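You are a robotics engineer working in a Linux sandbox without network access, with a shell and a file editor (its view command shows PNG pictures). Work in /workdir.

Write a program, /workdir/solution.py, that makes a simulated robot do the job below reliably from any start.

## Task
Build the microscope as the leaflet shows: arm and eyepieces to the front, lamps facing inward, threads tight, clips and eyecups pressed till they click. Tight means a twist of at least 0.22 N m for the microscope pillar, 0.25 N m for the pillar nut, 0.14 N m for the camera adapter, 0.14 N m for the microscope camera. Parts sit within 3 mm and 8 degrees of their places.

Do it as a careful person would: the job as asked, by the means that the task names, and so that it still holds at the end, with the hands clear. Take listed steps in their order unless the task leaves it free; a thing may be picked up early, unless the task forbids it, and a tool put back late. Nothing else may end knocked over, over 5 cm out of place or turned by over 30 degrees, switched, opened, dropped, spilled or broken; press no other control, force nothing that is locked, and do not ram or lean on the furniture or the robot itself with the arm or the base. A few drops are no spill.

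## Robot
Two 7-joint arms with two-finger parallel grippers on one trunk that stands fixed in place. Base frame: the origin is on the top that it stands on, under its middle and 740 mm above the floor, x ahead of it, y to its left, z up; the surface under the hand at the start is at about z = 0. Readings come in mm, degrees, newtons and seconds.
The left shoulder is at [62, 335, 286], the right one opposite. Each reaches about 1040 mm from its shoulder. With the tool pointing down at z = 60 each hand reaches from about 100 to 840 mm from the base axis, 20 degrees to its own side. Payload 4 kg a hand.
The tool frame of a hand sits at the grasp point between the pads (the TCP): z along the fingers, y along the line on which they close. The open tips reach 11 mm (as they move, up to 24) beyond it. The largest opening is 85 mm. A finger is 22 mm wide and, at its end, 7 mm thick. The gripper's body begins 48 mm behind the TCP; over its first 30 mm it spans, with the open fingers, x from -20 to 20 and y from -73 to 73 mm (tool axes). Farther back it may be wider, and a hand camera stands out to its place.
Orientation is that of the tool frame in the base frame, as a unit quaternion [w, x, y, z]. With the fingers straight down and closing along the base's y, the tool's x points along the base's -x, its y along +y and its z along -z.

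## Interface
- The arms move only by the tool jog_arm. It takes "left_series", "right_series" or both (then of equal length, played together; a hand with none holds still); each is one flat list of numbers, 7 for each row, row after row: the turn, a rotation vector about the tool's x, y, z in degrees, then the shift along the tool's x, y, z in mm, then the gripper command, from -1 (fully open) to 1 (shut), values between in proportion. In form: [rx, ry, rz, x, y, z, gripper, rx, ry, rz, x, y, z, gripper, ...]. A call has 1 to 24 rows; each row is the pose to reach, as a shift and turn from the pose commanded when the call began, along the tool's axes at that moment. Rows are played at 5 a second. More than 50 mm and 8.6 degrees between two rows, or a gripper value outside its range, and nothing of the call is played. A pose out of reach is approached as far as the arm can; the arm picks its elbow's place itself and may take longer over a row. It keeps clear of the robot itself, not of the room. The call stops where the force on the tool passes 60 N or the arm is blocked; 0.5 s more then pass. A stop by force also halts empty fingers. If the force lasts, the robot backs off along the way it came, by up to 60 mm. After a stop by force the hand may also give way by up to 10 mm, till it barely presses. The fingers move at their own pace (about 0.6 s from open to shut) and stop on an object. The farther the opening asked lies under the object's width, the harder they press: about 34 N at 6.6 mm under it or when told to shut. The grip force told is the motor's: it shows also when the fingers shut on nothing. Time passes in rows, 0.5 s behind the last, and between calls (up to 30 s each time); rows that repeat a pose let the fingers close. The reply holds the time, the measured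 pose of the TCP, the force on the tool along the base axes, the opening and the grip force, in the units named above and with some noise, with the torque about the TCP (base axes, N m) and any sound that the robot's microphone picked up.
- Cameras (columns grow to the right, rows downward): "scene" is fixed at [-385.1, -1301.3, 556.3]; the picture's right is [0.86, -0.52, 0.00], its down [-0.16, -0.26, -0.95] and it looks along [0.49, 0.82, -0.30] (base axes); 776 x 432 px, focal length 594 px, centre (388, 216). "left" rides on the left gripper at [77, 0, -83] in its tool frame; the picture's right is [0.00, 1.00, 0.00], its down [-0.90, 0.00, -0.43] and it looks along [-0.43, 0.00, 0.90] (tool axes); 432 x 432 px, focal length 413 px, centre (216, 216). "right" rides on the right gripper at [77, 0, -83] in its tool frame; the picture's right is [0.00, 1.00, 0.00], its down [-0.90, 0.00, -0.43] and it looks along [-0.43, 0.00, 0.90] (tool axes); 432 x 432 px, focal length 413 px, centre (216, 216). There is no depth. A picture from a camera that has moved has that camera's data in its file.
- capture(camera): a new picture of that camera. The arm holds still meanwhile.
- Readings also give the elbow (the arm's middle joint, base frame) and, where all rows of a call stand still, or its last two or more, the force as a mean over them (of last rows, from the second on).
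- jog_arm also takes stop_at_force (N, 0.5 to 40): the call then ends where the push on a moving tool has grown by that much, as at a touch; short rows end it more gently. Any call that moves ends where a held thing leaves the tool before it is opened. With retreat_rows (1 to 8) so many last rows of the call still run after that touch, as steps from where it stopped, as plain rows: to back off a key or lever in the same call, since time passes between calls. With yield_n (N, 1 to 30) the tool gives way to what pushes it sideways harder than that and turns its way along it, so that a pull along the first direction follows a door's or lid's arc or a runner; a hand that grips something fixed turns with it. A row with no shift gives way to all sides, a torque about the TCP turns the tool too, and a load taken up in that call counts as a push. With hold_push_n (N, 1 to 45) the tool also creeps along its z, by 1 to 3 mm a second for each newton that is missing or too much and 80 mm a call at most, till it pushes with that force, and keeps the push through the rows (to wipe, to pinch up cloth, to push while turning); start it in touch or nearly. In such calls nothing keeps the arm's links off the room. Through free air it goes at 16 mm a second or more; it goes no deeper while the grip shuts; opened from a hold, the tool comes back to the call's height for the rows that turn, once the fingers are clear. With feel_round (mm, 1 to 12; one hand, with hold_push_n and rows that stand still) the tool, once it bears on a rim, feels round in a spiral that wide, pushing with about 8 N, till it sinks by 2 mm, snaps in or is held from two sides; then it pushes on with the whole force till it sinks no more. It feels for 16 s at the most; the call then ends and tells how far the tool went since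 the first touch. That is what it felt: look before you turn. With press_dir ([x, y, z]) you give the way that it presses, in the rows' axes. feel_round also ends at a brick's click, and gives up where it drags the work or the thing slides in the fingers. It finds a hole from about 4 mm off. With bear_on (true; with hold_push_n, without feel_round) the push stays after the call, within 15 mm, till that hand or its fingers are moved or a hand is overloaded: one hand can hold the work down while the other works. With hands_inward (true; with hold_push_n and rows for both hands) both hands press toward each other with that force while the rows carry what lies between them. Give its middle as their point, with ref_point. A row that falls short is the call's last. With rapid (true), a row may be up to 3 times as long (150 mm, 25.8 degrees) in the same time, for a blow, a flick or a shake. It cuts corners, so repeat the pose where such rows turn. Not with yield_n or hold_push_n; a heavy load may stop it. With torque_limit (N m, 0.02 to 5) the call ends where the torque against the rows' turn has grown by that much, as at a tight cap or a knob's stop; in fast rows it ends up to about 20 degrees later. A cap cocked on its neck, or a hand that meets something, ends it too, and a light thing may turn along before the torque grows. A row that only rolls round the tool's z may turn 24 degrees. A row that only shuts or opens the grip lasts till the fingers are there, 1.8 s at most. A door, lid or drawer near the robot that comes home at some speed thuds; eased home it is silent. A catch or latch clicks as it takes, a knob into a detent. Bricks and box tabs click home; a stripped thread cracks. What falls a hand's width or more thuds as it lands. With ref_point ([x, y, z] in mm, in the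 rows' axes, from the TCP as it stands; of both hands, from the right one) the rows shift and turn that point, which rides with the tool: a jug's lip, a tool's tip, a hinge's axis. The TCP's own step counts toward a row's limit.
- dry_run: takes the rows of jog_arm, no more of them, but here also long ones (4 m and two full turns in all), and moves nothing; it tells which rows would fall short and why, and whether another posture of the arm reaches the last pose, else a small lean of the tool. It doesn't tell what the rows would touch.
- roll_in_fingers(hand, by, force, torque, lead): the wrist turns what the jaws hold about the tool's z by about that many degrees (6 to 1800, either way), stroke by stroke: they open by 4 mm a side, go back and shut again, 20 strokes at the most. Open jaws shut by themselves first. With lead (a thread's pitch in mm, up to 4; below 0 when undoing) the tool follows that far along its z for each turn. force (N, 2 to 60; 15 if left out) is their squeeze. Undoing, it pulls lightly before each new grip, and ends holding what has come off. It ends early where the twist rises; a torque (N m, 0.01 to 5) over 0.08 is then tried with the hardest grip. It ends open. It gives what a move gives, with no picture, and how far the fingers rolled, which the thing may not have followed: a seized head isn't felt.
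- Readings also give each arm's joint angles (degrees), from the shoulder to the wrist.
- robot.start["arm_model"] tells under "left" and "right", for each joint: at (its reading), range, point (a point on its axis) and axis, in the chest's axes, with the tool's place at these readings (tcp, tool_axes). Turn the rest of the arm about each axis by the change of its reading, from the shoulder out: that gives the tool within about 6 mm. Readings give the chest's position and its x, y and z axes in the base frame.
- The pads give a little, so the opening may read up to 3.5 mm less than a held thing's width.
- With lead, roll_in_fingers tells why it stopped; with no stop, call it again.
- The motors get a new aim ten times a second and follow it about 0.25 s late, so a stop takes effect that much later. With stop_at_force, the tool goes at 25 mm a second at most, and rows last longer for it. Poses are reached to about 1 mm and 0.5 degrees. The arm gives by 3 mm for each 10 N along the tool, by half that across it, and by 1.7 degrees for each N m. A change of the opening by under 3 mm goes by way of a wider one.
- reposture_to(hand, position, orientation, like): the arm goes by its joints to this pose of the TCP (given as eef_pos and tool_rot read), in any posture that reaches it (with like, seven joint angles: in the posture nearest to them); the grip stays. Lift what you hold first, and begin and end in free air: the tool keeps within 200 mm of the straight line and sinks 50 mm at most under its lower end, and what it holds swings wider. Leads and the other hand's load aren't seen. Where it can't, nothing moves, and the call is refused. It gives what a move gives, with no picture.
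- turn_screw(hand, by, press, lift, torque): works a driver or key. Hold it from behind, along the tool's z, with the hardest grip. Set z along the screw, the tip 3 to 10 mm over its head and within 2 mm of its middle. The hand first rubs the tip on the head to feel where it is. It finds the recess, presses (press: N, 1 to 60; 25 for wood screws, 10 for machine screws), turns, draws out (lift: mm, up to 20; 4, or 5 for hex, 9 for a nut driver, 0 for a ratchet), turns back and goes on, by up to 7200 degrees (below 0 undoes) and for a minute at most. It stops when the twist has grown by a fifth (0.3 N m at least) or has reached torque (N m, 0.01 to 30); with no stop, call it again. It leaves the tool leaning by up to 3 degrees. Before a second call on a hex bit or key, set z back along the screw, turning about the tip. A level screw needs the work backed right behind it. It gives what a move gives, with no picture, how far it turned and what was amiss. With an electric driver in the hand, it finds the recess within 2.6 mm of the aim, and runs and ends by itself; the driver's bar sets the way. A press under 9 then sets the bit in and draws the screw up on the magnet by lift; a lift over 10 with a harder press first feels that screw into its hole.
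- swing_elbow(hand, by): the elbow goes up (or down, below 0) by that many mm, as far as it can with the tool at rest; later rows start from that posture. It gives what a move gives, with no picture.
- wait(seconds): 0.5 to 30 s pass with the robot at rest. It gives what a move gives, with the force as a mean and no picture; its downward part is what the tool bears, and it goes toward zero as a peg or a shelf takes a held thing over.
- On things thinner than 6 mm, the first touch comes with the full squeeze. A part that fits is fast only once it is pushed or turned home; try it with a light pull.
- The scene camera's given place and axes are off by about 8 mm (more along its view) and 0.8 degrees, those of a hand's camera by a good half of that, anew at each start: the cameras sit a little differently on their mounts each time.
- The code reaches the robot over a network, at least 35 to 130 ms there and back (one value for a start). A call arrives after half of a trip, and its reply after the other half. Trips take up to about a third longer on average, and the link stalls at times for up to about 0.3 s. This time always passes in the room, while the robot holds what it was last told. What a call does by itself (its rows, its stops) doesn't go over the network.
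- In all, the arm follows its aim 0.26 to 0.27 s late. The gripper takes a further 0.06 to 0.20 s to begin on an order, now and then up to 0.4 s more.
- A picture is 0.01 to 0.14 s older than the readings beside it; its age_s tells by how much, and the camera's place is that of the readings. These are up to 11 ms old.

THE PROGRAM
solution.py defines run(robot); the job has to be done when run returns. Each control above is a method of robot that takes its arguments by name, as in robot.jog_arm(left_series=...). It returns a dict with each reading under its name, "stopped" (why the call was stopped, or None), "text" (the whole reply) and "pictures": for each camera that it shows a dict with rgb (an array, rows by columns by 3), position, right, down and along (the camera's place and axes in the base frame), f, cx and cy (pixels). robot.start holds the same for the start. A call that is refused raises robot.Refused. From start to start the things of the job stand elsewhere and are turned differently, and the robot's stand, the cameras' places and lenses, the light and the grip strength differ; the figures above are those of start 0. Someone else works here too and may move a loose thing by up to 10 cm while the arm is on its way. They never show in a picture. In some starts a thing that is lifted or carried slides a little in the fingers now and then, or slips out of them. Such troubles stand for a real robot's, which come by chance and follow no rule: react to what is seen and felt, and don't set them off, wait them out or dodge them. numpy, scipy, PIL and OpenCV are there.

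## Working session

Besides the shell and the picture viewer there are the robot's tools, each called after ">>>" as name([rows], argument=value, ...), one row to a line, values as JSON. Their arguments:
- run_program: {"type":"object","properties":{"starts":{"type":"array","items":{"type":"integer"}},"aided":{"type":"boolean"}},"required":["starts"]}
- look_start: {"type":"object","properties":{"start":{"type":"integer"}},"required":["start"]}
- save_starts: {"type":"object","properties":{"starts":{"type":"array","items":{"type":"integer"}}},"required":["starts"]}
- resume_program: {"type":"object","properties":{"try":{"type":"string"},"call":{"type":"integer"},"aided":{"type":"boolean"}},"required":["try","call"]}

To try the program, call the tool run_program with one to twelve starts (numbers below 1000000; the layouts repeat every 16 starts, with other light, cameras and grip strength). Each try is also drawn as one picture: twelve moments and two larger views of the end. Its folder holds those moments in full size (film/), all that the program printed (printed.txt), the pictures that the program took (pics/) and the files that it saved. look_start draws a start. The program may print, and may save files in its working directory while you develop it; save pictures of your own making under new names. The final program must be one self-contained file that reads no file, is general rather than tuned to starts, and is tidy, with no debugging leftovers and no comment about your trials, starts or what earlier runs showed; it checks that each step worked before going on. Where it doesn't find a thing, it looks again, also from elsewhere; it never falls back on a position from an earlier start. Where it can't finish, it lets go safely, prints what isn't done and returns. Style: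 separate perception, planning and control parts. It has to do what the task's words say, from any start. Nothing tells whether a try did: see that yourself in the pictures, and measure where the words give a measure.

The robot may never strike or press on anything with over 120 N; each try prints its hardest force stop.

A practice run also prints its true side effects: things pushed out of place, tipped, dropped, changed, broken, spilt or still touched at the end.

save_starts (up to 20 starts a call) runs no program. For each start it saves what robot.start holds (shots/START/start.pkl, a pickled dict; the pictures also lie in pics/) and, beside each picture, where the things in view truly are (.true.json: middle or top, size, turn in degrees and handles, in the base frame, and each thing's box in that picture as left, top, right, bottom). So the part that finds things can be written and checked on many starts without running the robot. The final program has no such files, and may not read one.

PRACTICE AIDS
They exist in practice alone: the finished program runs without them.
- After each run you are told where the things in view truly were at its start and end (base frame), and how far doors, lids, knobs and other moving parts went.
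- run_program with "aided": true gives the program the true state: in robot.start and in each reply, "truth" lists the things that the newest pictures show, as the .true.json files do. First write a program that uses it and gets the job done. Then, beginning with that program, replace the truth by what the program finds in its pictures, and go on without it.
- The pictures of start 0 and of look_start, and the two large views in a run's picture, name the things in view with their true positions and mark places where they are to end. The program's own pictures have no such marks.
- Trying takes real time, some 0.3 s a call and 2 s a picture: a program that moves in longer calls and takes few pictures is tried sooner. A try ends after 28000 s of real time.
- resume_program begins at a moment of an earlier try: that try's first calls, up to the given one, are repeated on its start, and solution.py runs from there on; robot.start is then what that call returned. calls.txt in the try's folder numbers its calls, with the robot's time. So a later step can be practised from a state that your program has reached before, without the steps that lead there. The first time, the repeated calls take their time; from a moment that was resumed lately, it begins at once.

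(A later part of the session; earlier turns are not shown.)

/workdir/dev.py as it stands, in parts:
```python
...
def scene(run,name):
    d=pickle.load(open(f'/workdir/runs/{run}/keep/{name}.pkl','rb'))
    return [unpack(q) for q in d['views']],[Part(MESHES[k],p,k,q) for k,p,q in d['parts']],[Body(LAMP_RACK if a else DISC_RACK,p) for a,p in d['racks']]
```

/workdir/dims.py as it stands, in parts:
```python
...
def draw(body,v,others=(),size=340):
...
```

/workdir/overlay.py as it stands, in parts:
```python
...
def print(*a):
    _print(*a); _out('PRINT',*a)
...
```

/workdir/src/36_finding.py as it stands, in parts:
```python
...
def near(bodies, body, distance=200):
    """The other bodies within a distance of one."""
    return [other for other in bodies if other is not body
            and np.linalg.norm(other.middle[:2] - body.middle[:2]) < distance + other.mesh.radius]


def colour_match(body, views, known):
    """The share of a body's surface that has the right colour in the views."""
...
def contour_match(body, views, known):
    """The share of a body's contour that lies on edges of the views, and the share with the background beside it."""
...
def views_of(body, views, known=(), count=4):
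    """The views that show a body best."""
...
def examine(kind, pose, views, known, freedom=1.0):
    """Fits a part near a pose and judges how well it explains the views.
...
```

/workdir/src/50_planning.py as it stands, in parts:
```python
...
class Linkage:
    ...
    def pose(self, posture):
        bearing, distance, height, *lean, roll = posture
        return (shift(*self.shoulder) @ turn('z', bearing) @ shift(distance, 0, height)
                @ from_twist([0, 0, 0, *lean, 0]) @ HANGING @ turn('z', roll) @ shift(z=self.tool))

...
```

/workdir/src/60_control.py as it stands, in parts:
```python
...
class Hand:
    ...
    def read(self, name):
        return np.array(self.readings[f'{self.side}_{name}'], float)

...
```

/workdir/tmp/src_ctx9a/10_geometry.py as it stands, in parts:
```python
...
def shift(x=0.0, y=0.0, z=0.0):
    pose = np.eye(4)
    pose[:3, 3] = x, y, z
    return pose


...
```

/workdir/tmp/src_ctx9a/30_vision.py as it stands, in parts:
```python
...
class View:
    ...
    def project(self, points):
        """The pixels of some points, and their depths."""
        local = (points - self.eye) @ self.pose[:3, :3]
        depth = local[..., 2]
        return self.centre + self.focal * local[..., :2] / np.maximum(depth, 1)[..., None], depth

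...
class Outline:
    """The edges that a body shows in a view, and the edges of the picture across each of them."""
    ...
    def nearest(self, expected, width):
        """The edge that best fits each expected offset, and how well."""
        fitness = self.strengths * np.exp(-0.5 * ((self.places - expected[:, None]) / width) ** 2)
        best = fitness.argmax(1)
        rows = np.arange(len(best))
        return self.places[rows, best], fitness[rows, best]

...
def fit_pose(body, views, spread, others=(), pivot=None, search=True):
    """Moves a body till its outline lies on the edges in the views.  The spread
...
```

```bash
cd /workdir && cat lib.py | head -30; cat src/30_vision.py
```

```text
import glob,pickle,time,sys
for _f in sorted(glob.glob('/workdir/src/*.py')): exec(compile(open(_f).read(),_f,'exec'))
np.set_printoptions(precision=2,suppress=True,linewidth=160)
def loadv(f,width=None):
    d=pickle.load(open(f,'rb')); T=d['told']
    v=View(dict(rgb=d['rgb'],position=T[:3,3],right=T[:3,0],down=T[:3,1],along=T[:3,2],f=d['f'],cx=d['rgb'].shape[1]/2,cy=d['rgb'].shape[0]/2),d.get('side')); v.pose=d['pose']; v.d=d
    if d.get('hand') is not None and d.get('width') is not None: v.own_parts=[Body(Mesh([block(*b,DARK) for b in finger_boxes(d['width'])]),d['hand'])]
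    return v
def draw(body,v,others=(),size=340,pad=12):
    o=Outline(body,v,others)
    if not len(o.index): return np.zeros((size,size,3),np.uint8)
    c=(o.pixels.min(0)+o.pixels.max(0))/2; r=np.ptp(o.pixels,axis=0).max()/2+pad; k=size/2/r
    im=cv2.warpAffine(v.rgb[...,::-1].copy(),np.array([[k,0,size/2-k*c[0]],[0,k,size/2-k*c[1]]]),(size,size),flags=cv2.INTER_CUBIC)
    im=(255*(im/255)**.75).astype(np.uint8)
    pl,f=o.nearest(np.zeros(len(o.index)),1.0)
    for p,ff in zip((o.pixels-c)*k+size/2,f): cv2.circle(im,(int(p[0]*16),int(p[1]*16)),14,(0,255,0) if ff>.3 else (0,0,255),-1,cv2.LINE_AA,4)
    return im
def sheet(ims,out='/workdir/tmp/a.png',cols=5):
    ims=list(ims)
    while len(ims)%cols: ims.append(ims[0]*0)
    cv2.imwrite(out,np.vstack([np.hstack(ims[i:i+cols]) for i in range(0,len(ims),cols)]))

# ======================================================================
# Perception
# ======================================================================

@dataclass(eq=False)
class Body:
    """A mesh at a pose."""
    mesh: Mesh
    pose: np.ndarray

    @property
    def middle(self):
        return apply(self.pose, self.mesh.middle)

    @property
    def cloud(self):
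        return apply(self.pose, self.mesh.cloud)


class View:
    """A picture, the pose of its camera (x right, y down, z along) and the robot's own parts in sight."""

    def __init__(self, picture, camera, mount_error=np.eye(4), own_parts=()):
        axes = np.c_[picture['right'], picture['down'], picture['along']]
        self.told = make_pose(Rotation.from_matrix(axes).as_matrix(), picture['position'])
        self.pose = self.told @ mount_error
        self.camera, self.rgb = camera, picture['rgb']
        self.focal = picture['f']
        self.centre = np.array([picture['cx'], picture['cy']]) - 0.5
        self.size = np.array(self.rgb.shape[1::-1])
        self.own_parts = list(own_parts)
        self.rendered = (None,)

    @property
    def eye(self):
        return self.pose[:3, 3]

    def project(self, points):
        """The pixels of some points, and their depths."""
        local = (points - self.eye) @ self.pose[:3, :3]
        depth = local[..., 2]
        return self.centre + self.focal * local[..., :2] / np.maximum(depth, 1)[..., None], depth

    def rays(self, pixels):
        flat = (np.asarray(pixels) - self.centre) / self.focal
        return flat @ self.pose[:3, :2].T + self.pose[:3, 2]

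    def on_plane(self, pixels, z=0.0):
        rays = self.rays(pixels)
        return self.eye + rays * (z - self.eye[2]) / np.minimum(rays[..., 2:], -0.05)

    def inside(self, pixels, margin=2):
        return ((pixels > margin) & (pixels < self.size - 1 - margin)).all(-1)

    def hidden(self, points, bodies, slack=1.0):
        """Which points lie behind one of the bodies."""
        pixels, depths = self.project(points)
        result = np.zeros(len(points), bool)
        if not len(points):
            return result
        for body in bodies:
            eye = apply(inverse(body.pose), self.eye)
            mesh = body.mesh
            facing = ((eye - mesh.centres) * mesh.normals).sum(1) > 0
            corners, corner_depths = self.project(apply(body.pose, mesh.quads[facing]))
            low, high = corners.min(1), corners.max(1)
            near = np.flatnonzero((corner_depths.min(1) > 5) & (low < pixels.max(0)).all(1)
                                  & (high > pixels.min(0)).all(1))
            u, v = pixels[:, :1], pixels[:, 1:]
            point, face = np.nonzero((u > low[near, 0]) & (u < high[near, 0]) & (v > low[near, 1]) & (v < high[near, 1]))
            face = near[face]
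            side = np.roll(corners[face], -1, 1) - corners[face]
            offset = pixels[point, None] - corners[face]
            within = (side[..., 0] * offset[..., 1] - side[..., 1] * offset[..., 0] <= 1e-9).all(1)
            local = apply(inverse(body.pose), points[point])
            normals = mesh.normals[facing][face]
            behind = ((mesh.centres[facing][face] - local) * normals).sum(1)
            slant = (unit(eye - local) * normals).sum(1)
            result[point[within & (behind > slack * slant + 0.02)]] = True
        return result

    @property
    @lru_cache(maxsize=6)
    def smooth(self):
        return blur(self.rgb, 0.6)

    def background(self, bodies):
        """For each pixel, how much it looks like the desk or like the body that should show there,
        and the height of that surface."""
        key = b''.join(body.pose.tobytes() for body in bodies)
        if self.rendered[0] != key:
            image = np.zeros((*self.rgb.shape[:2], 2), np.float32)
            image[..., 0] = WOOD
            faces = [face for body in [*bodies, *self.own_parts] for face in self.faces_of(body)]
            for _, corners, material, height in sorted(faces, key=lambda face: -face[0]):
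                cv2.fillConvexPoly(image, corners, (material, height))
            expected = np.take_along_axis(self.likeness, image[..., :1].astype(int), 2)[..., 0]
            heights = cv2.dilate(image[..., 1], np.ones((5, 5))).astype(np.int16)
            self.rendered = key, np.maximum(expected, self.likeness[..., WOOD]), heights
        return self.rendered[1:]

    def faces_of(self, body):
        """The depth, the corners, the material and the height of each face that is turned to the camera."""
        mesh = body.mesh
        facing = ((apply(inverse(body.pose), self.eye) - mesh.centres) * mesh.normals).sum(1) > 0
        quads = apply(body.pose, mesh.quads[facing])
        corners, depths = self.project(quads)
        shown = (depths.min(1) > 5) & (corners.max(1) > 0).all(1) & (corners.min(1) < self.size).all(1)
        heights = quads[shown, :, 2].max(1) + (1000 if body in self.own_parts else 0)
        return zip(depths[shown].mean(1), np.rint(corners[shown]).astype(np.int32),
                   mesh.materials[facing][shown].tolist(), heights.tolist())

    def hues(self):
        """The brightness, warmth and greenness of each pixel, measured against the desk's wood."""
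        red, green, blue = np.log(self.smooth + 8).transpose(2, 0, 1)
        level, warmth, greenness = (red + green + blue) / 3, red - blue, green - (red + blue) / 2
        wooden = (warmth > 0.33) & (warmth < 0.9) & (np.abs(greenness - 0.04) < 0.08)
        weight = wooden + np.float32(1e-4)
        usual = [np.median(plane[wooden]) if wooden.sum() > 500 else default
                 for plane, default in ((warmth, 0.6), (greenness, 0.04))]
        return level - blur(level * weight, 50) / blur(weight, 50), warmth - usual[0], greenness - usual[1]

    @cached_property
    def likeness(self):
        """How much each pixel looks like each material, from 0 to 255."""
        level, warmth, greenness = self.hues()
        glow = warmth + 0.15 * np.minimum(level, 0)
        neutral = band(glow, -9, -0.27, 0.1) * band(warmth, -1.1, 9, 0.12) * band(greenness, -0.16, 0.08, 0.05)
        planes = {DARK: neutral * band(level, -9, 0.05, 0.2), WHITE: neutral * band(level, -0.15, 9, 0.2),
                  CHROME: neutral * band(level, -0.7, 9, 0.3), GREY: neutral * band(level, -9, 0.35, 0.2),
                  BLUE: band(warmth, -9, -1.3, 0.2), RED: band(greenness, -9, -0.35, 0.1) * band(warmth, 0.3, 9, 0.2),
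                  BRASS: band(warmth, -0.15, 9, 0.15) * band(greenness, 0.08, 9, 0.04),
                  WOOD: band(glow, -0.22, 0.6, 0.1) * band(greenness, -0.11, 0.08, 0.04)}
        return np.dstack([(255 * planes[material]).astype(np.uint8) for material in sorted(planes)])


def blur(image, sigma):
    return cv2.GaussianBlur(image.astype(np.float32), (0, 0), sigma)


def band(values, low, high, softness):
    """1 well between the bounds, 0 well outside."""
    return np.clip(0.5 + np.minimum(values - low, high - values) / (2 * softness), 0, 1)


def sample(image, pixels):
    pixels = pixels.astype(np.float32)
    return cv2.remap(image, pixels[..., 0], pixels[..., 1], cv2.INTER_LINEAR, borderMode=cv2.BORDER_REPLICATE)


class Outline:
    """The edges that a body shows in a view, and the edges of the picture across each of them."""

    STEP = 0.5

    def __init__(self, body, view, others=(), reach=6.0, most=500):
        mesh = body.mesh
        points, directions, lengths, faces, crease = mesh.edge_samples
        eye = apply(inverse(body.pose), view.eye)
        facing = (((eye - mesh.centres) * mesh.normals).sum(1) > 0)[faces]
        rim = facing[:, 0] != facing[:, 1]
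        index = np.flatnonzero(rim | (crease & facing.all(1)))
        pixels, depths = view.project(apply(body.pose, points[index]))
        self.total = lengths[index].sum()
        index = index[view.inside(pixels, 4) & (depths > 20)]
        index = index[np.unique(np.linspace(0, len(index) - 1, min(len(index), 2 * most)).astype(int))]
        index = index[~view.hidden(apply(body.pose, points[index]), [body])]
        self.unblocked = ~view.hidden(apply(body.pose, points[index]), list(others) + view.own_parts, 0.3)
        self.index = index = index[self.unblocked]
        self.view = view
        self.points = apply(body.pose, points[index])
        self.pixels, self.depths = view.project(self.points)
        tangent = view.project(apply(body.pose, points[index] + 0.1 * directions[index]))[0] - self.pixels
        size = np.linalg.norm(tangent, axis=1) * 10 * lengths[index]
        self.tangents = tangent = unit(tangent)
        inner = np.where(facing[index, 0], faces[index, 0], faces[index, 1])
        outer = faces[index].sum(1) - inner
        inward = mesh.centres[inner] - points[index]
        inward = inward - directions[index] * (inward * directions[index]).sum(1, keepdims=True)
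        inward = view.project(apply(body.pose, points[index] + 0.1 * unit(inward)))[0] - self.pixels
        normals = tangent[:, ::-1] * [1, -1]
        self.normals = normals * np.where((normals * inward).sum(1) > 0, -1, 1)[:, None]
        self.rim = rim[index]
        self.inner, self.outer = mesh.materials[inner], np.where(self.rim, WOOD, mesh.materials[outer])
        plain = ~self.rim & (self.inner == self.outer)
        mirror = (self.inner == CHROME) & (mesh.normals[inner] @ body.pose[2, :3] < 0.3)
        self.weights = np.minimum(size, 5) * np.where(plain | mirror, 0.35, 1.0)
        self.offsets = np.arange(-np.ceil(reach), np.ceil(reach) + 0.01, self.STEP)
        if len(index):
            self.find_edges(view.smooth)

    def find_edges(self, image):
        """Notes the strength and the exact place of each edge on the lines across the outline."""
        span = np.r_[self.offsets[0] - 2 * self.STEP, self.offsets[0] - self.STEP, self.offsets,
                     self.offsets[-1] + self.STEP, self.offsets[-1] + 2 * self.STEP]
        line = self.pixels[:, None] + span[:, None] * self.normals[:, None]
        colours = sum(sample(image, line + k * self.tangents[:, None]) for k in (-1.2, 0, 1.2)) / 3
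        slope = (colours[:, 2:] - colours[:, :-2]) / (2 * self.STEP)
        steep = np.linalg.norm(slope, axis=2)
        left, middle, right = steep[:, :-2], steep[:, 1:-1], steep[:, 2:]
        peak = (middle >= left) & (middle > right)
        self.places = self.offsets + self.STEP * peak * (left - right) / np.minimum(2 * (left + right - 2 * middle), -1e-6)
        expected = unit(TINTS[self.outer] - TINTS[self.inner])
        expected[(self.inner == CHROME) | (self.outer == CHROME)] = 0
        agreement = (slope[:, 1:-1] * expected[:, None]).sum(2) / (middle + 1e-6)
        self.strengths = peak * middle ** 2 / (middle ** 2 + 100) * np.where(agreement < -0.2, 0.2, 1.0)
        self.strengths *= (0.6 + 0.4 * middle / (middle.max(1, keepdims=True) + 1e-6))

    def jacobian(self, pivot):
        """How far each point moves across its edge for a twist about the pivot."""
        axes = self.view.pose[:3, :3]
        flat = (self.pixels - self.view.centre) / self.view.focal
        pull = np.c_[self.normals, -(self.normals * flat).sum(1)] @ axes.T * (self.view.focal / self.depths)[:, None]
        return np.c_[pull @ pivot[:3, :3], np.radians(np.cross(self.points - pivot[:3, 3], pull)) @ pivot[:3, :3]]

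    def nearest(self, expected, width):
        """The edge that best fits each expected offset, and how well."""
        fitness = self.strengths * np.exp(-0.5 * ((self.places - expected[:, None]) / width) ** 2)
        best = fitness.argmax(1)
        rows = np.arange(len(best))
        return self.places[rows, best], fitness[rows, best]

    def landscape(self, width):
        """How well an edge fits at each offset."""
        result = self.strengths.copy()
        for k in range(1, min(int(2.5 * width / self.STEP) + 1, result.shape[1])):
            fade = np.exp(-0.5 * (k * self.STEP / width) ** 2)
            result[:, k:] = np.maximum(result[:, k:], self.strengths[:, :-k] * fade)
            result[:, :-k] = np.maximum(result[:, :-k], self.strengths[:, k:] * fade)
        return result


@dataclass
class Fit:
    pose: np.ndarray
    support: float      # the share of the outline that lies on edges of the pictures
    length: float       # the length of that outline in pixels


def fit_pose(body, views, spread, others=(), pivot=None, search=True):
    """Moves a body till its outline lies on the edges in the views.  The spread
    tells how far it may be off along and about the axes of the pivot."""
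    pivot = shift(*apply(body.pose, body.mesh.middle * [1, 1, 0])) if pivot is None else pivot
    spread = np.maximum(np.array(spread, float), 1e-3)
    twist = np.zeros(6)
    pose, support, length = body.pose, 0.0, 0.0
    for stage in range(0 if search else 1, 3):
        reach = 4.0
        if stage == 0:
            arm = np.linalg.norm(apply(pose, body.mesh.middle) - pivot[:3, 3]) + body.mesh.radius
            scale = max(view.focal / np.linalg.norm(view.eye - apply(pose, body.mesh.middle)) for view in views)
            reach = np.clip(2.2 * scale * np.hypot(spread[:3].max(), np.radians(spread[3:].max()) * arm), 4, 45)
        outlines = [Outline(Body(body.mesh, pose), view, others, reach) for view in views]
        outlines = [outline for outline in outlines if len(outline.index)]
        if sum(len(outline.index) for outline in outlines) < 12:
            return Fit(body.pose, 0.0, 0.0)
        jacobian = np.vstack([outline.jacobian(pivot) for outline in outlines])
        weights = np.concatenate([outline.weights for outline in outlines])
        step = search_twist(outlines, jacobian, weights, spread, reach) if stage == 0 else np.zeros(6)
        cuts = np.cumsum([len(outline.index) for outline in outlines])[:-1]
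        for width in ((2.0, 1.5, 1.2), (1.5, 1.2, 1.0, 1.0), (1.0, 1.0, 1.0))[stage]:
            found = [outline.nearest(expected, width) for outline, expected in zip(outlines, np.split(jacobian @ step, cuts))]
            places, fitness = np.concatenate(found, axis=1)
            weighted = jacobian * (weights * fitness / 12)[:, None]
            step = np.linalg.solve(weighted.T @ jacobian + np.diag(spread ** -2), weighted.T @ places - twist / spread ** 2)
        twist = twist + step
        pose = pivot @ from_twist(twist) @ inverse(pivot) @ body.pose
        length = weights.sum()
        support = (weights * fitness).sum() / length
    return Fit(pose, support, length)


def search_twist(outlines, jacobian, weights, spread, reach):
    """Tries many twists, first widely and then round the best ones."""
    random = np.random.default_rng(0)
    keep = np.unique(np.linspace(0, len(weights) - 1, 300).astype(int))
    best = np.zeros((1, 6))
    for share, width, count in ((1.1, max(reach / 10, 1.2), 2500), (0.25, max(reach / 20, 1.0), 60), (0.08, 1.0, 40)):
        landscape = np.vstack([outline.landscape(width) for outline in outlines])[keep]
        landscape = np.pad(landscape, ((0, 0), (1, 1)))
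        tried = np.vstack([best, (best[:, None] + random.normal(size=(len(best), count, 6)) * spread * share).reshape(-1, 6)])
        cells = np.rint(tried @ jacobian[keep].T / Outline.STEP).astype(int) + landscape.shape[1] // 2
        scores = landscape[np.arange(len(keep)), np.clip(cells, 0, landscape.shape[1] - 1)] @ weights[keep]
        scores = scores / weights[keep].sum() - 0.005 * ((tried / spread) ** 2).sum(1)
        best = tried[np.argsort(-scores)[:20]]
    return best[0]


class Imprint:
    """The edges of a gripped part as the hand's camera shows them, to tell later whether it has moved."""

    def __init__(self, body, view, tool, contact, others):
        fit = fit_pose(body, [view], [0.7, 0.4, 0.7, 0.4, 0.8, 0.4], others, self.pivot(body, tool, contact), search=False)
        self.mesh, self.contact, self.support = body.mesh, contact, fit.support
        self.load, self.down = inverse(tool) @ fit.pose, -tool[2, :3]
        self.outline = outline = Outline(Body(body.mesh, fit.pose), view, others, 5)
        self.points = apply(inverse(tool), outline.points)
        if len(self.points):
            self.places, self.fitness = outline.nearest(np.zeros(len(self.points)), 1.5)
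            self.weights = outline.weights * self.fitness * np.linalg.norm(outline.jacobian(tool)[:, [0, 2]], axis=1)

    @staticmethod
    def pivot(body, tool, contact):
        return make_pose(tool[:3, :3], apply(body.pose, contact))

    def share(self, view, tool, others):
        """The share of the edges that a later view shows in the same places."""
        if not len(self.points):
            return 1.0
        self.outline.find_edges(view.smooth)
        kept = np.minimum(self.outline.nearest(self.places, 0.8)[1] / np.maximum(self.fitness, 0.01), 1)
        weights = self.weights * ~view.hidden(apply(tool, self.points), others)
        return (weights @ kept + 5) / (weights.sum() + 5)

    def after_slide(self, view, tool, others):
        """The imprint of the part after it may have sunk between the pads and swung about the line between them."""
        body, options = Body(self.mesh, tool @ self.load), []
        pivot = self.pivot(body, tool, self.contact)
        downs = [self.down, *[-tool[2, :3]] * int(angle_between(self.down, -tool[2, :3]) > 20)]
        for down, sink, swing in itertools.product(downs, (0, 4, 8, 12), range(-60, 61, 10)):
            slide = shift(*sink * unit(down * [1, 0, 1])) @ turn('y', swing)
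            start = Body(self.mesh, pivot @ slide @ inverse(pivot) @ body.pose)
            fit = fit_pose(start, [view], [1.5, 0.3, 1.5, 0.3, 4, 0.5], others, pivot)
            options.append((fit.support * min(fit.length / 100, 1) - abs(swing) / 600 - sink / 400, fit.pose))
        return Imprint(Body(self.mesh, max(options, key=lambda option: option[0])[1]), view, tool, self.contact, others)
```

```bash
cd /workdir && cat > /tmp/a.py <<'EOF'
exec(open('/workdir/dev.py').read())
ims=[]
for run,name,c in (('036_start79','s1412',(328,-276)),('036_start83','s1565',(434,-801)),('036_start83','s1706',(321,-786))):
    V,P,Rk=scene(run,name)
    part=examine('eyecup',shift(*c),V,P+Rk)
    vs=views_of(part,V,P+Rk); fit=fit_pose(part,vs,[1,1,0,0,0,0],near(P,part))
    print(run,part.pose[:3,3],part.quality,fit.support,contour_match(part,vs,P+Rk),colour_match(part,vs,P+Rk),len(vs))
    for v in V[:3]:
        px=v.project(part.middle)[0].astype(int); r=55
        im=cv2.getRectSubPix(v.rgb[...,::-1].copy(),(2*r,2*r),tuple(map(float,px))); ims.append(cv2.resize((255*(im/255)**.6).astype(np.uint8),(300,300),interpolation=cv2.INTER_CUBIC))
    ims.append(draw(part,V[1]) if 0 else _d(part,V[1]) if 0 else ims[-1]*0)
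    o=Outline(part,V[1]); px=V[1].project(part.middle)[0].astype(int); im=ims[-3].copy()
    for p,ff in zip((o.pixels-px+55)*300/110,o.nearest(np.zeros(len(o.index)),1.0)[1]): cv2.circle(im,(int(p[0]),int(p[1])),1,(0,255,0) if ff>.3 else (0,0,255),-1)
    ims[-1]=im
cv2.imwrite('/workdir/tmp/a.png',np.vstack([np.hstack(ims[i:i+4]) for i in range(0,12,4)]))
EOF
OMP_NUM_THREADS=1 python3 /tmp/a.py
```

```text
036_start79 [ 328.54 -277.24    0.  ] 0.32642038219215547 0.37210890829224597 [0.4  0.72] 0.9900130082629378 3
036_start83 [ 434.41 -801.53    0.  ] 0.3396736428714975 0.370837632341585 [0.4  0.78] 0.9959759903570865 3
036_start83 [ 321.81 -786.85    0.  ] 0.2589817778981096 0.2910660660890146 [0.31 0.74] 0.9897398735152131 3
```

View /workdir/tmp/a.png

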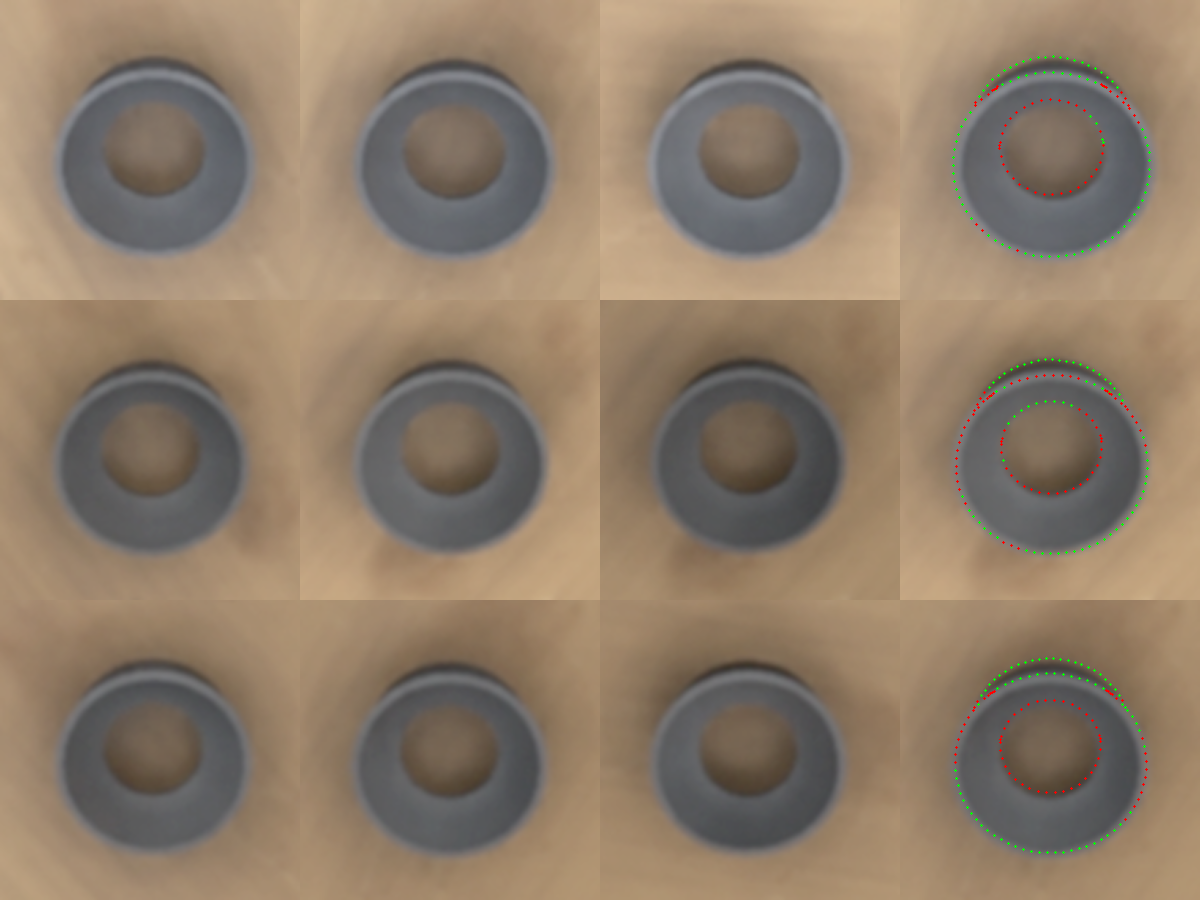

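```bash
cd /workdir && cat t3.py; cat src/34_calibration.py; for s in 74 77 78; do echo == $s; grep -v '^ *[0-9]* *[0-9]*   \(lower\|force\)' runs/036_start$s/log.txt | grep -A60 "=====.*\(second clip\|first eyepiece\)" | grep -B100 -m1 -A0 "Giving up\|first lamp" | cut -c1-330 | head -50; done
```

```text
exec(open('/workdir/dev.py').read())
for n in map(int,sys.argv[1:]):
    V,s=calibrated(n); T=truth(n); t=time.time()
    D=Desk([Linkage(s,k).shoulder for k in('left','right')]); D.take_stock(V); F=D.parts
    def tag(q):
        nr=min(T,key=lambda e:np.linalg.norm(q.middle[:2]-e[1][:2])); d=np.linalg.norm(q.middle[:2]-nr[1][:2])
        return '%s %.2f'%(q.kind,q.quality)+(' L%d z%.1f'%(q.lean,q.pose[2,3]) if q.lean>5 else '')+((('' if d<3 else ' d%d'%d) if nr[0]==q.kind else ' ON-'+nr[0]) if d<30 else ' (%d,%d)'%tuple(q.middle[:2]))
    print(n,'%.0fs'%(time.time()-t),list(D.missing()),len(D.racks),len(D.clutter),' | '.join(tag(q) for q in F if q.quality<.48 or 'ON-' in tag(q) or ' d' in tag(q) or ' L' in tag(q)))
    pickle.dump(dict(parts=[(q.kind,q.pose,q.quality) for q in F],racks=[(r.mesh is LAMP_RACK,r.pose) for r in D.racks],clutter=D.clutter,covered=D.covered),open(f'/workdir/tmp/desk_{n}.pkl','wb'))


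class DeskPicture:
    """The grain of the bare desk in a view, and spots on it that are easy to find again."""

    HALF = 11

    def __init__(self, view):
        self.view = view
        scale = view.focal / np.linalg.norm(view.on_plane(view.centre) - view.eye)
        grey = np.log(view.rgb.sum(2, dtype=np.float32) + 10)
        self.grain = blur(grey, scale) - blur(grey, 4 * scale)
        wood = (blur(view.likeness[..., WOOD], 2 * scale) > 150).astype(np.uint8)
        wood[[0, -1]], wood[:, [0, -1]] = 0, 0
        self.bare = (cv2.distanceTransform(wood, cv2.DIST_L2, 3) > 1.4 * self.HALF * scale).astype(np.uint8)
        spots = cv2.goodFeaturesToTrack(self.grain, 90, 0.002, 14 * scale, mask=self.bare, blockSize=int(7 * scale) | 1)
        self.spots = np.zeros((0, 2)) if spots is None else spots[:, 0].astype(float)

    def patches(self, places, half):
        """Squares of the desk, seen from straight above with a pixel for each mm."""
        steps = np.arange(-half, half + 1)
        square = np.stack([*np.meshgrid(steps, steps), np.zeros((len(steps),) * 2)], -1).reshape(-1, 3)
        return sample(self.grain, self.view.project(places[:, None] + square)[0]).reshape(-1, len(steps), len(steps))

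    def matches(self, other, reach):
        """Pixels of this view and of another one that show the same spots."""
        places = self.view.on_plane(self.spots)
        pixels = other.view.project(places)[0]
        seen = other.view.inside(pixels)
        seen[seen] = other.bare[tuple(pixels[seen].astype(int).T[::-1])]
        chosen, pairs = np.flatnonzero(seen)[:25], []
        if len(chosen) < 3:
            return None
        for i, patch, area in zip(chosen, self.patches(places[chosen], self.HALF),
                                  other.patches(places[chosen], self.HALF + reach)):
            offset = correlation_peak(cv2.matchTemplate(area, patch, cv2.TM_CCOEFF_NORMED))
            if offset is not None:
                pairs.append([self.spots[i], other.view.project(places[i] + [*offset, 0])[0]])
        return np.array(pairs) if len(pairs) >= 3 else None


def correlation_peak(scores):
    """How far the peak lies from the middle, or None if there is no clear one."""
    _, best, _, (u, v) = cv2.minMaxLoc(scores)
    if best < 0.72 or not (0 < u < len(scores) - 1 and 0 < v < len(scores) - 1):
        return None
    near = scores[v - 1:v + 2, u - 1:u + 2].astype(float)
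    cross = (near[0, 0] + near[2, 2] - near[0, 2] - near[2, 0]) / 4
    bend = np.array([[near[1] @ [1, -2, 1], cross], [cross, near[:, 1] @ [1, -2, 1]]])
    if np.linalg.eigvalsh(bend)[1] > -0.015:
        return None
    slope = np.array([near[1, 2] - near[1, 0], near[2, 1] - near[0, 1]]) / 2
    return np.array([u, v]) - len(scores) // 2 - np.linalg.solve(bend, slope)


def calibrate(views, errors, reaches=(14, 4)):
    """Finds how the cameras sit on their mounts, so that overlapping views agree on the desk's grain.
    Each view may also be a little off on its own.  Corrects the views and returns the mounts' errors."""
    cameras = sorted(errors)
    first = 6 * len(cameras)
    state = np.concatenate([*(to_twist(errors[camera]) for camera in cameras), np.zeros(2 * len(views))])
    prior = np.r_[np.tile([6, 6, 9, 0.6, 0.6, 0.6], len(cameras)), np.full(2 * len(views), 0.3)] ** -2.0
    columns = [np.r_[6 * cameras.index(view.camera) + np.arange(6), first + 2 * i + np.arange(2)]
               for i, view in enumerate(views)]

    def locate(i, pixels, values):
        views[i].pose = shift(*values[6:]) @ views[i].told @ from_twist(values[:6])
        return views[i].on_plane(pixels)[:, :2].ravel()

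    def linearise(i, pixels):
        moved = [locate(i, pixels, state[columns[i]] + step) for step in np.eye(8) * 0.01]
        places = locate(i, pixels, state[columns[i]])
        jacobian = np.zeros((len(places), len(state)))
        jacobian[:, columns[i]] = (np.array(moved) - places).T / 0.01
        return np.c_[jacobian, places]

    desks = [DeskPicture(view) for view in views]
    for reach in reaches:
        pairs = [(i, j, desks[i].matches(desks[j], reach)) for i, j in itertools.combinations(range(len(views)), 2)]
        rows = [linearise(i, found[:, 0]) - linearise(j, found[:, 1]) for i, j, found in pairs if found is not None]
        if not rows:
            break
        jacobian, misses = np.vstack(rows)[:, :-1], np.vstack(rows)[:, -1]
        step = np.zeros(len(state))
        for tolerance in np.geomspace(reach / 3, 0.25, 8):
            distances = np.linalg.norm((misses + jacobian @ step).reshape(-1, 2), axis=1).repeat(2)
            weighted = jacobian.T / (tolerance ** 2 + distances ** 2)
            step = -np.linalg.solve(weighted @ jacobian + np.diag(prior), weighted @ misses + prior * state)
        state += step
        for i, view in enumerate(views):
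            locate(i, view.centre[None], state[columns[i]])
    return {camera: from_twist(state[6 * i:6 * i + 6]) for i, camera in enumerate(cameras)}
== 74
 267    355 ===== fit the second clip real 888 cpu 133
 270    355 plan clip right grip 0 tilt 0 az 0 len 7.70 cost 1.88
 274    362 seen clip [ 0.31  0.3   0.   -0.    0.    0.23] 0.84 k0274_13
 287    376 grip 12.10 25.7 [0.44 0.11 0.07] [ 0.14  0.31  0.92 -0.33 -0.08 -0.  ]
 289    377 in hand [-0.1   0.04 -0.01 -0.01  0.06 -0.17] 0.79 k0289_14
 295    384 hold 0.73 12.10 k0295_15
 300    388 hold 0.69 12.10 k0300_16
 300    388 locate base [-0.12  0.25  0.    0.    0.    0.2 ] 0.76 771 k0300_17
 318    407   SOUND snap
 329    419 ===== straighten the second clip real 940 cpu 137
 329    419 locate second clip [-0.23  0.21  0.   -0.    0.   -0.62] 0.82 182 k0329_18
 329    419 skew second clip -0.62
 329    419 ===== make sure that the second clip holds real 940 cpu 137
 329    419 ===== fit the first lamp real 940 cpu 137
== 77
== 78
 278    364 ===== fit the second clip real 1115 cpu 159
 292    379 parts; missing [] racks 2 cpu 184 clip 131,-49,7 L92 q0.67
 295    379 plan clip left grip 0 tilt -45 az 270 len 3.50 cost 9.14
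 299    411 seen clip [-0.6   0.15 -1.79  0.02  0.46  0.09] 0.80 k0299_14
 309    423 grip 12.00 34.9 [-0.01  0.3   2.49] [-0.63 -1.59  0.8   0.11 -0.29  0.02]
 311    424 in hand [-0.31  0.28 -0.    0.05  0.01 -0.26] 0.73 k0311_15
 318    436 hold 0.73 12.00 k0318_16
 322    438 PRINT Trying to fit the second clip: the clip has slipped out of the fingers.
 342    468 untwist left [327.7 518.7 410.2] 290.00 [37.   0.3 74.5 87.5 -0.5 92.2  2.3]
 357    499 in guide [ -0.83   6.73   8.    -0.     0.   -24.77] 0.39 k0357_17
 369    529 parts; missing ['clip'] racks 2 cpu 229 head 378,-512,0 L0 q0.78 | sleeve 432,-398,0 L0 q0.75 | zoom 126,-425,0 L0 q0.69 | eyepiece 167,-511,0 L0 q0.72 | arm 414,-157,0 L0 q0.63 | lamp 390,14,3 L3 q0.67 | nut 108,-248,0 L0 q0.71 | lamp 321,25,4 L3 q0.64 | eyepiece 260,-520,0 L0 q0.63 | relay 257,-626,0 L0 q0.64 | eye
 480    676 parts; missing ['clip'] racks 2 cpu 325 head 378,-512,0 L0 q0.78 | sleeve 432,-398,0 L0 q0.75 | zoom 126,-425,0 L0 q0.69 | eyepiece 167,-511,0 L0 q0.72 | arm 414,-157,0 L0 q0.63 | lamp 390,14,3 L3 q0.67 | nut 108,-248,0 L0 q0.71 | lamp 321,25,4 L3 q0.64 | eyepiece 260,-520,0 L0 q0.63 | relay 257,-626,0 L0 q0.64 | eye
 480    676 PRINT Trying to fit the second clip: the clip is not to be seen.
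 594    839 parts; missing ['clip'] racks 2 cpu 428 head 378,-512,0 L0 q0.78 | sleeve 432,-398,0 L0 q0.75 | zoom 126,-425,0 L0 q0.69 | eyepiece 167,-511,0 L0 q0.72 | arm 414,-157,0 L0 q0.63 | lamp 390,14,3 L3 q0.67 | nut 108,-248,0 L0 q0.71 | lamp 321,25,4 L3 q0.64 | eyepiece 260,-520,0 L0 q0.63 | relay 257,-626,0 L0 q0.64 | eye
 594    839 PRINT Trying to fit the second clip: the clip is not to be seen.
 707    998 parts; missing ['clip'] racks 2 cpu 531 head 378,-512,0 L0 q0.78 | sleeve 432,-398,0 L0 q0.75 | zoom 126,-425,0 L0 q0.69 | eyepiece 167,-511,0 L0 q0.72 | arm 414,-157,0 L0 q0.63 | lamp 390,14,3 L3 q0.67 | nut 108,-248,0 L0 q0.71 | lamp 321,25,4 L3 q0.64 | eyepiece 260,-520,0 L0 q0.63 | relay 257,-626,0 L0 q0.64 | eye
 707    998 PRINT Trying to fit the second clip: the clip is not to be seen.
 812   1146 untwist right [ 51.8 115.7 410.2] 290.00 [ 26.2   3.2 -67.2  91.9   4.2  61.3  -2.9]
 817   1158 parts; missing ['clip'] racks 2 cpu 636 head 378,-512,0 L0 q0.78 | sleeve 432,-398,0 L0 q0.75 | zoom 126,-425,0 L0 q0.69 | eyepiece 167,-511,0 L0 q0.72 | arm 414,-157,0 L0 q0.63 | lamp 390,14,3 L3 q0.67 | nut 108,-248,0 L0 q0.71 | lamp 321,25,4 L3 q0.64 | eyepiece 260,-520,0 L0 q0.63 | relay 257,-626,0 L0 q0.64 | eye
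 817   1158 PRINT Trying to fit the second clip: the clip is not to be seen.
 932   1317 parts; missing ['clip'] racks 2 cpu 739 head 378,-512,0 L0 q0.78 | sleeve 432,-398,0 L0 q0.75 | zoom 126,-425,0 L0 q0.69 | eyepiece 167,-511,0 L0 q0.72 | arm 414,-157,0 L0 q0.63 | lamp 390,14,3 L3 q0.67 | nut 108,-248,0 L0 q0.71 | lamp 321,25,4 L3 q0.64 | eyepiece 260,-520,0 L0 q0.63 | relay 257,-626,0 L0 q0.64 | eye
 932   1317 PRINT Trying to fit the second clip: the clip is not to be seen.
1043   1469 untwist right [ 37.  102.4 410.3] 290.00 [ -7.   -8.3 -97.5  91.    2.8  64.7 -26.6]
1048   1481 parts; missing ['clip'] racks 2 cpu 813 head 378,-512,0 L0 q0.78 | sleeve 432,-398,0 L0 q0.75 | zoom 126,-425,0 L0 q0.69 | eyepiece 167,-511,0 L0 q0.72 | arm 414,-157,0 L0 q0.63 | lamp 390,14,3 L3 q0.67 | nut 108,-248,0 L0 q0.71 | lamp 321,25,4 L3 q0.64 | eyepiece 260,-520,0 L0 q0.63 | relay 257,-626,0 L0 q0.64 | eye
1048   1481 PRINT Trying to fit the second clip: the clip is not to be seen.
1161   1638 parts; missing ['clip'] racks 2 cpu 887 head 378,-512,0 L0 q0.78 | sleeve 432,-398,0 L0 q0.75 | zoom 126,-425,0 L0 q0.69 | eyepiece 167,-511,0 L0 q0.72 | arm 414,-157,0 L0 q0.63 | lamp 390,14,3 L3 q0.67 | nut 108,-248,0 L0 q0.71 | lamp 321,25,4 L3 q0.64 | eyepiece 260,-520,0 L0 q0.63 | relay 257,-626,0 L0 q0.64 | eye
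1161   1638 PRINT Trying to fit the second clip: the clip is not to be seen.
1273   1798 parts; missing ['clip'] racks 2 cpu 983 head 378,-512,0 L0 q0.78 | sleeve 432,-398,0 L0 q0.75 | zoom 126,-425,0 L0 q0.69 | eyepiece 167,-511,0 L0 q0.72 | arm 414,-157,0 L0 q0.63 | lamp 390,14,3 L3 q0.67 | nut 108,-248,0 L0 q0.71 | lamp 321,25,4 L3 q0.64 | eyepiece 260,-520,0 L0 q0.63 | relay 257,-626,0 L0 q0.64 | eye
1273   1798 PRINT Trying to fit the second clip: the clip is not to be seen.
1387   1955 parts; missing ['clip'] racks 2 cpu 1076 head 378,-512,0 L0 q0.78 | sleeve 432,-398,0 L0 q0.75 | zoom 126,-425,0 L0 q0.69 | eyepiece 167,-511,0 L0 q0.72 | arm 414,-157,0 L0 q0.63 | lamp 390,14,3 L3 q0.67 | nut 108,-248,0 L0 q0.71 | lamp 321,25,4 L3 q0.64 | eyepiece 260,-520,0 L0 q0.63 | relay 257,-626,0 L0 q0.64 | ey
1387   1955 PRINT Trying to fit the second clip: the clip is not to be seen.
1387   1955 PRINT Giving up: dev: too many troubles.
```

```bash
cd /workdir && grep -v '^ *[0-9]* *[0-9]*   \(lower\|force\)' runs/036_start77/log.txt | cut -c1-330 | sed -n 1,60p; echo; grep -v '^ *[0-9]* *[0-9]*   \(lower\|force\)' runs/036_start74/log.txt | grep -A50 "===== fit the first eyepiece" | cut -c1-330
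```

```text
   8     20 strength [34.8, 34.3]
 115    128 untwist right [ 49.6 117.4 360.7] 0.00 [ 24.2   8.1 -74.3  99.6  12.4  53.2 -10.6]
 121    140 mount left [-0.36  6.17  2.49 -0.35  0.26  0.28]
 121    140 mount right [ 1.73 -1.19 -2.99 -0.12  0.46  0.2 ]
 121    140 parts; missing [] racks 2 cpu 172 clip 228,-248,6 L0 q0.87 | head 447,-692,0 L0 q0.77 | disc 170,-207,12 L0 q0.78 | nut 586,-281,0 L0 q0.77 | arm 496,-379,0 L0 q0.64 | eyepiece 196,-784,0 L0 q0.68 | zoom 316,-858,0 L0 q0.64 | eyepiece 337,-723,0 L0 q0.67 | adapter 459,-784,0 L0 q0.67 | sleeve 588,-372,0 L0 q0.61 | ca
 155    220 mount left [-0.38  6.2   2.44 -0.35  0.26  0.28]
 155    220 mount right [ 1.72 -1.15 -3.   -0.12  0.46  0.2 ]
 155    220 locate base [-0.08 -0.09 -0.    0.   -0.   -0.02] 0.76 1066 k0155_0
 155    220 ===== fit the stage disc real 476 cpu 182
 160    231 plan disc right grip 0 tilt 45 az 345 len 4.60 cost 2.90
 164    240 seen disc [ 0.22  0.15 -0.   -0.    0.    0.  ] 0.58 k0164_1
 175    253 grip 57.10 43.6 [-0.06  0.23  0.02] [ 0.23 -0.05 -0.68  0.08  0.38 -0.25]
 177    254 in hand [-0.49 -0.07  0.34  0.03 -0.53  0.  ] 0.40 k0177_2
 183    263 hold 0.94 57.10 k0183_3
 188    266 hold 0.92 57.10 k0188_4
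 188    266 locate base [ 0.51 -0.5  -0.    0.   -0.    0.14] 0.80 639 k0188_5
 212    292 after [-0.38 -0.42 -0.87 -0.06 -0.08 -0.  ] 0.88 222 k0212_6
 212    292 ===== fit the first clip real 538 cpu 187
 215    292 plan clip right grip 0 tilt 15 az 0 len 6.57 cost 2.50
 220    307 seen clip [ 0.43  0.24 -0.   -0.    0.   -0.27] 0.78 k0220_7
 233    320 grip 12.10 44.3 [-0.17 -0.12  0.02] [ 1.14 -0.17  0.45  0.06 -0.05 -0.1 ]
 235    322 in hand [-0.32  0.02  0.2  -0.    0.06  0.04] 0.68 k0235_8
 242    334 hold 0.88 12.10 k0242_9
 247    337 hold 0.74 12.10 k0247_10
 247    337 locate base [-0.65 -0.01  0.   -0.   -0.   -0.07] 0.81 1141 k0247_11
 261    352   SOUND snap
 277    369 ===== straighten the first clip real 603 cpu 196
 277    369 locate first clip [ 0.21 -0.13 -0.    0.    0.   -0.14] 0.90 152 k0277_12
 277    369 skew first clip -0.14
 277    369 ===== make sure that the first clip holds real 603 cpu 196
 277    369 ===== fit the second clip real 603 cpu 196
 292    389 parts; missing [] racks 2 cpu 216 clip 270,-298,10 L103 q0.67
 292    389 plan NONE
 292    389 plan NONE
 292    389 plan NONE
 292    389 plan NONE
 292    389 PRINT Trying to fit the second clip: no hand can bring the clip to its place.
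 305    426 parts; missing [] racks 2 cpu 240 clip 270,-299,10 L103 q0.63
 305    426 plan NONE
 305    426 plan NONE
 305    426 plan NONE
 305    426 plan NONE
 305    426 PRINT Trying to fit the second clip: no hand can bring the clip to its place.
 318    462 parts; missing [] racks 2 cpu 273 clip 270,-299,10 L103 q0.62
 318    462 plan NONE
 318    462 plan NONE
 318    462 plan NONE
 318    462 plan NONE
 318    462 PRINT Trying to fit the second clip: no hand can bring the clip to its place.
 332    506 parts; missing [] racks 2 cpu 310 clip 270,-298,10 L103 q0.69
 332    506 plan NONE
 332    506 plan NONE
 332    506 plan NONE
 332    506 plan NONE
 332    506 PRINT Trying to fit the second clip: no hand can bring the clip to its place.
 345    548 parts; missing [] racks 2 cpu 346 clip 270,-298,10 L102 q0.67
 345    548 plan NONE
 345    548 plan NONE
 345    548 plan NONE
 345    548 plan NONE

1429   2066 ===== fit the first eyepiece real 2525 cpu 281
1432   2066 plan eyepiece right grip 0 tilt 25 az 225 len 17.68 cost 2.51
1437   2080 seen eyepiece [ 0.29  0.27  0.   -0.    0.    0.  ] 0.68 k1437_111
1450   2094 grip 30.10 26.6 [0.09 0.24 0.13] [ 1.02  0.51 -0.63 -0.13 -0.05 -0.01]
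1452   2095 in hand [-0.04 -0.47 -0.25 -0.65  0.53 -0.  ] 0.58 k1452_112
1455   2100   STOPPED jog_arm stopped in row 10 (right hand): the held thing left the tool; the commanded pose is now the measured one
1455   2100 PRINT Trying to fit the first eyepiece: the right arm was stopped: stopped in row 10 (right hand): the held thing left the tool; the commanded pose is now the measured one.
1477   2124 parts; missing [] racks 2 cpu 299 eyepiece 218,-553,0 L0 q0.62 | eyecup 363,-688,0 L0 q0.60 | eyecup 303,-667,0 L0 q0.55 | eyepiece 185,-627,16 L90 q0.63
1480   2124 plan eyepiece right grip 0 tilt 25 az 345 len 17.68 cost 2.51
1485   2145 seen eyepiece [0.04 0.11 0.   0.   0.   0.  ] 0.58 k1485_113
1498   2160 grip 29.40 25.9 [0.33 0.13 0.49] [-0.05  0.35 -0.79 -0.07  0.09  0.31]
1500   2161 in hand [-0.02 -0.55 -0.39 -0.15 -0.64  0.  ] 0.45 k1500_114
1505   2168 hold 0.92 29.40 k1505_115
1509   2171 hold 0.87 29.40 k1509_116
1509   2171 locate viewing head [ 1.01  0.32 -0.   -0.    0.    0.4 ] 0.57 1430 k1509_117
1540   2208 after [ 1.22  1.05 -0.15 -0.34 -0.08 -0.  ] 0.47 457 k1540_118
1540   2208 ===== fit the second eyepiece real 2643 cpu 304
1552   2221 parts; missing [] racks 2 cpu 314 eyepiece 185,-627,16 L90 q0.59
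1555   2221 plan eyepiece right grip 0 tilt 70 az 180 len 19.60 cost 4.64
1561   2241 seen eyepiece [-0.08  0.05 -0.43  0.3   0.08  0.01] 0.62 k1561_119
1574   2255 grip 29.90 26.1 [ 0.06 -0.27 -0.07] [ 1.04 -0.15 -0.26  0.    0.02  0.28]
1576   2256 in hand [ 0.89 -0.71  0.2  -0.09 -0.04 -0.  ] 0.45 k1576_120
1580   2268   STOPPED jog_arm stopped in row 8 (right hand): the held thing left the tool; the commanded pose is now the measured one
1580   2268   SOUND thud
1580   2268 PRINT Trying to fit the second eyepiece: the right arm was stopped: stopped in row 8 (right hand): the held thing left the tool; the commanded pose is now the measured one.
1581   2269   SOUND thud
1603   2295 in guide [ 1.58 -0.05  2.41 -1.15  0.07 -1.12] 0.07 k1603_121
1615   2313 parts; missing ['eyepiece'] racks 2 cpu 339 eyecup 363,-688,0 L0 q0.60 | eyecup 303,-667,0 L0 q0.55
1729   2451 parts; missing ['eyepiece'] racks 2 cpu 401 eyecup 363,-688,0 L0 q0.60 | eyecup 303,-667,0 L0 q0.55
1729   2451 PRINT Trying to fit the second eyepiece: the eyepiece is not to be seen.
1845   2611 parts; missing ['eyepiece'] racks 2 cpu 472 eyecup 363,-688,0 L0 q0.60 | eyecup 303,-667,0 L0 q0.55
1845   2611 PRINT Trying to fit the second eyepiece: the eyepiece is not to be seen.
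1957   2773 parts; missing ['eyepiece'] racks 2 cpu 533 eyecup 363,-688,0 L0 q0.60 | eyecup 303,-667,0 L0 q0.55
1957   2773 PRINT Trying to fit the second eyepiece: the eyepiece is not to be seen.
2047   2900 untwist right [ 433.1 -385.5  458.3] 336.40 [-38.5 -14.8 -40.1 100.6  19.6  62.1 -49.5]
2072   2937 parts; missing ['eyepiece'] racks 2 cpu 590 eyecup 363,-688,0 L0 q0.60 | eyecup 303,-667,0 L0 q0.55
2072   2937 PRINT Trying to fit the second eyepiece: the eyepiece is not to be seen.
2185   3092 parts; missing ['eyepiece'] racks 2 cpu 649 eyecup 363,-688,0 L0 q0.60 | eyecup 303,-667,0 L0 q0.55
2185   3092 PRINT Trying to fit the second eyepiece: the eyepiece is not to be seen.
2292   3236 untwist right [ 36.8 101.5 409.6] 290.00 [  -8.9   -6.5 -102.1   91.2    6.2   64.7  -29.9]
2298   3247 parts; missing [] racks 2 cpu 722 eyecup 363,-688,0 L0 q0.60 | eyecup 303,-667,0 L0 q0.55 | eyepiece 285,-391,73 L169 q0.39
2298   3247 no viewpoint [ 286.92 -395.91   47.03] 228.94 20 -70 4.61
2298   3247 no viewpoint [ 286.92 -395.91   47.03] 228.94 20 0 4.25
2298   3247 no viewpoint [ 286.92 -395.91   47.03] 228.94 20 70 4.00
2313   3296 parts; missing ['eyepiece'] racks 2 cpu 748 
2313   3296 PRINT Trying to fit the second eyepiece: the eyepiece is not where it seemed to be.
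2326   3325 in guide [ 1.56  0.02  2.37 -0.92  0.05 -0.89] 0.08 k2326_122
2339   3347 parts; missing ['eyepiece'] racks 2 cpu 778 eyecup 363,-688,0 L0 q0.60 | eyecup 303,-667,0 L0 q0.55
2453   3502 parts; missing ['eyepiece'] racks 2 cpu 846 eyecup 363,-688,0 L0 q0.60 | eyecup 303,-667,0 L0 q0.55
2453   3502 PRINT Trying to fit the second eyepiece: the eyepiece is not to be seen.
2541   3628 untwist right [ 438.7 -384.6  454.9] 336.40 [-39.  -13.9 -41.9 100.9  21.3  61.4 -52. ]
```

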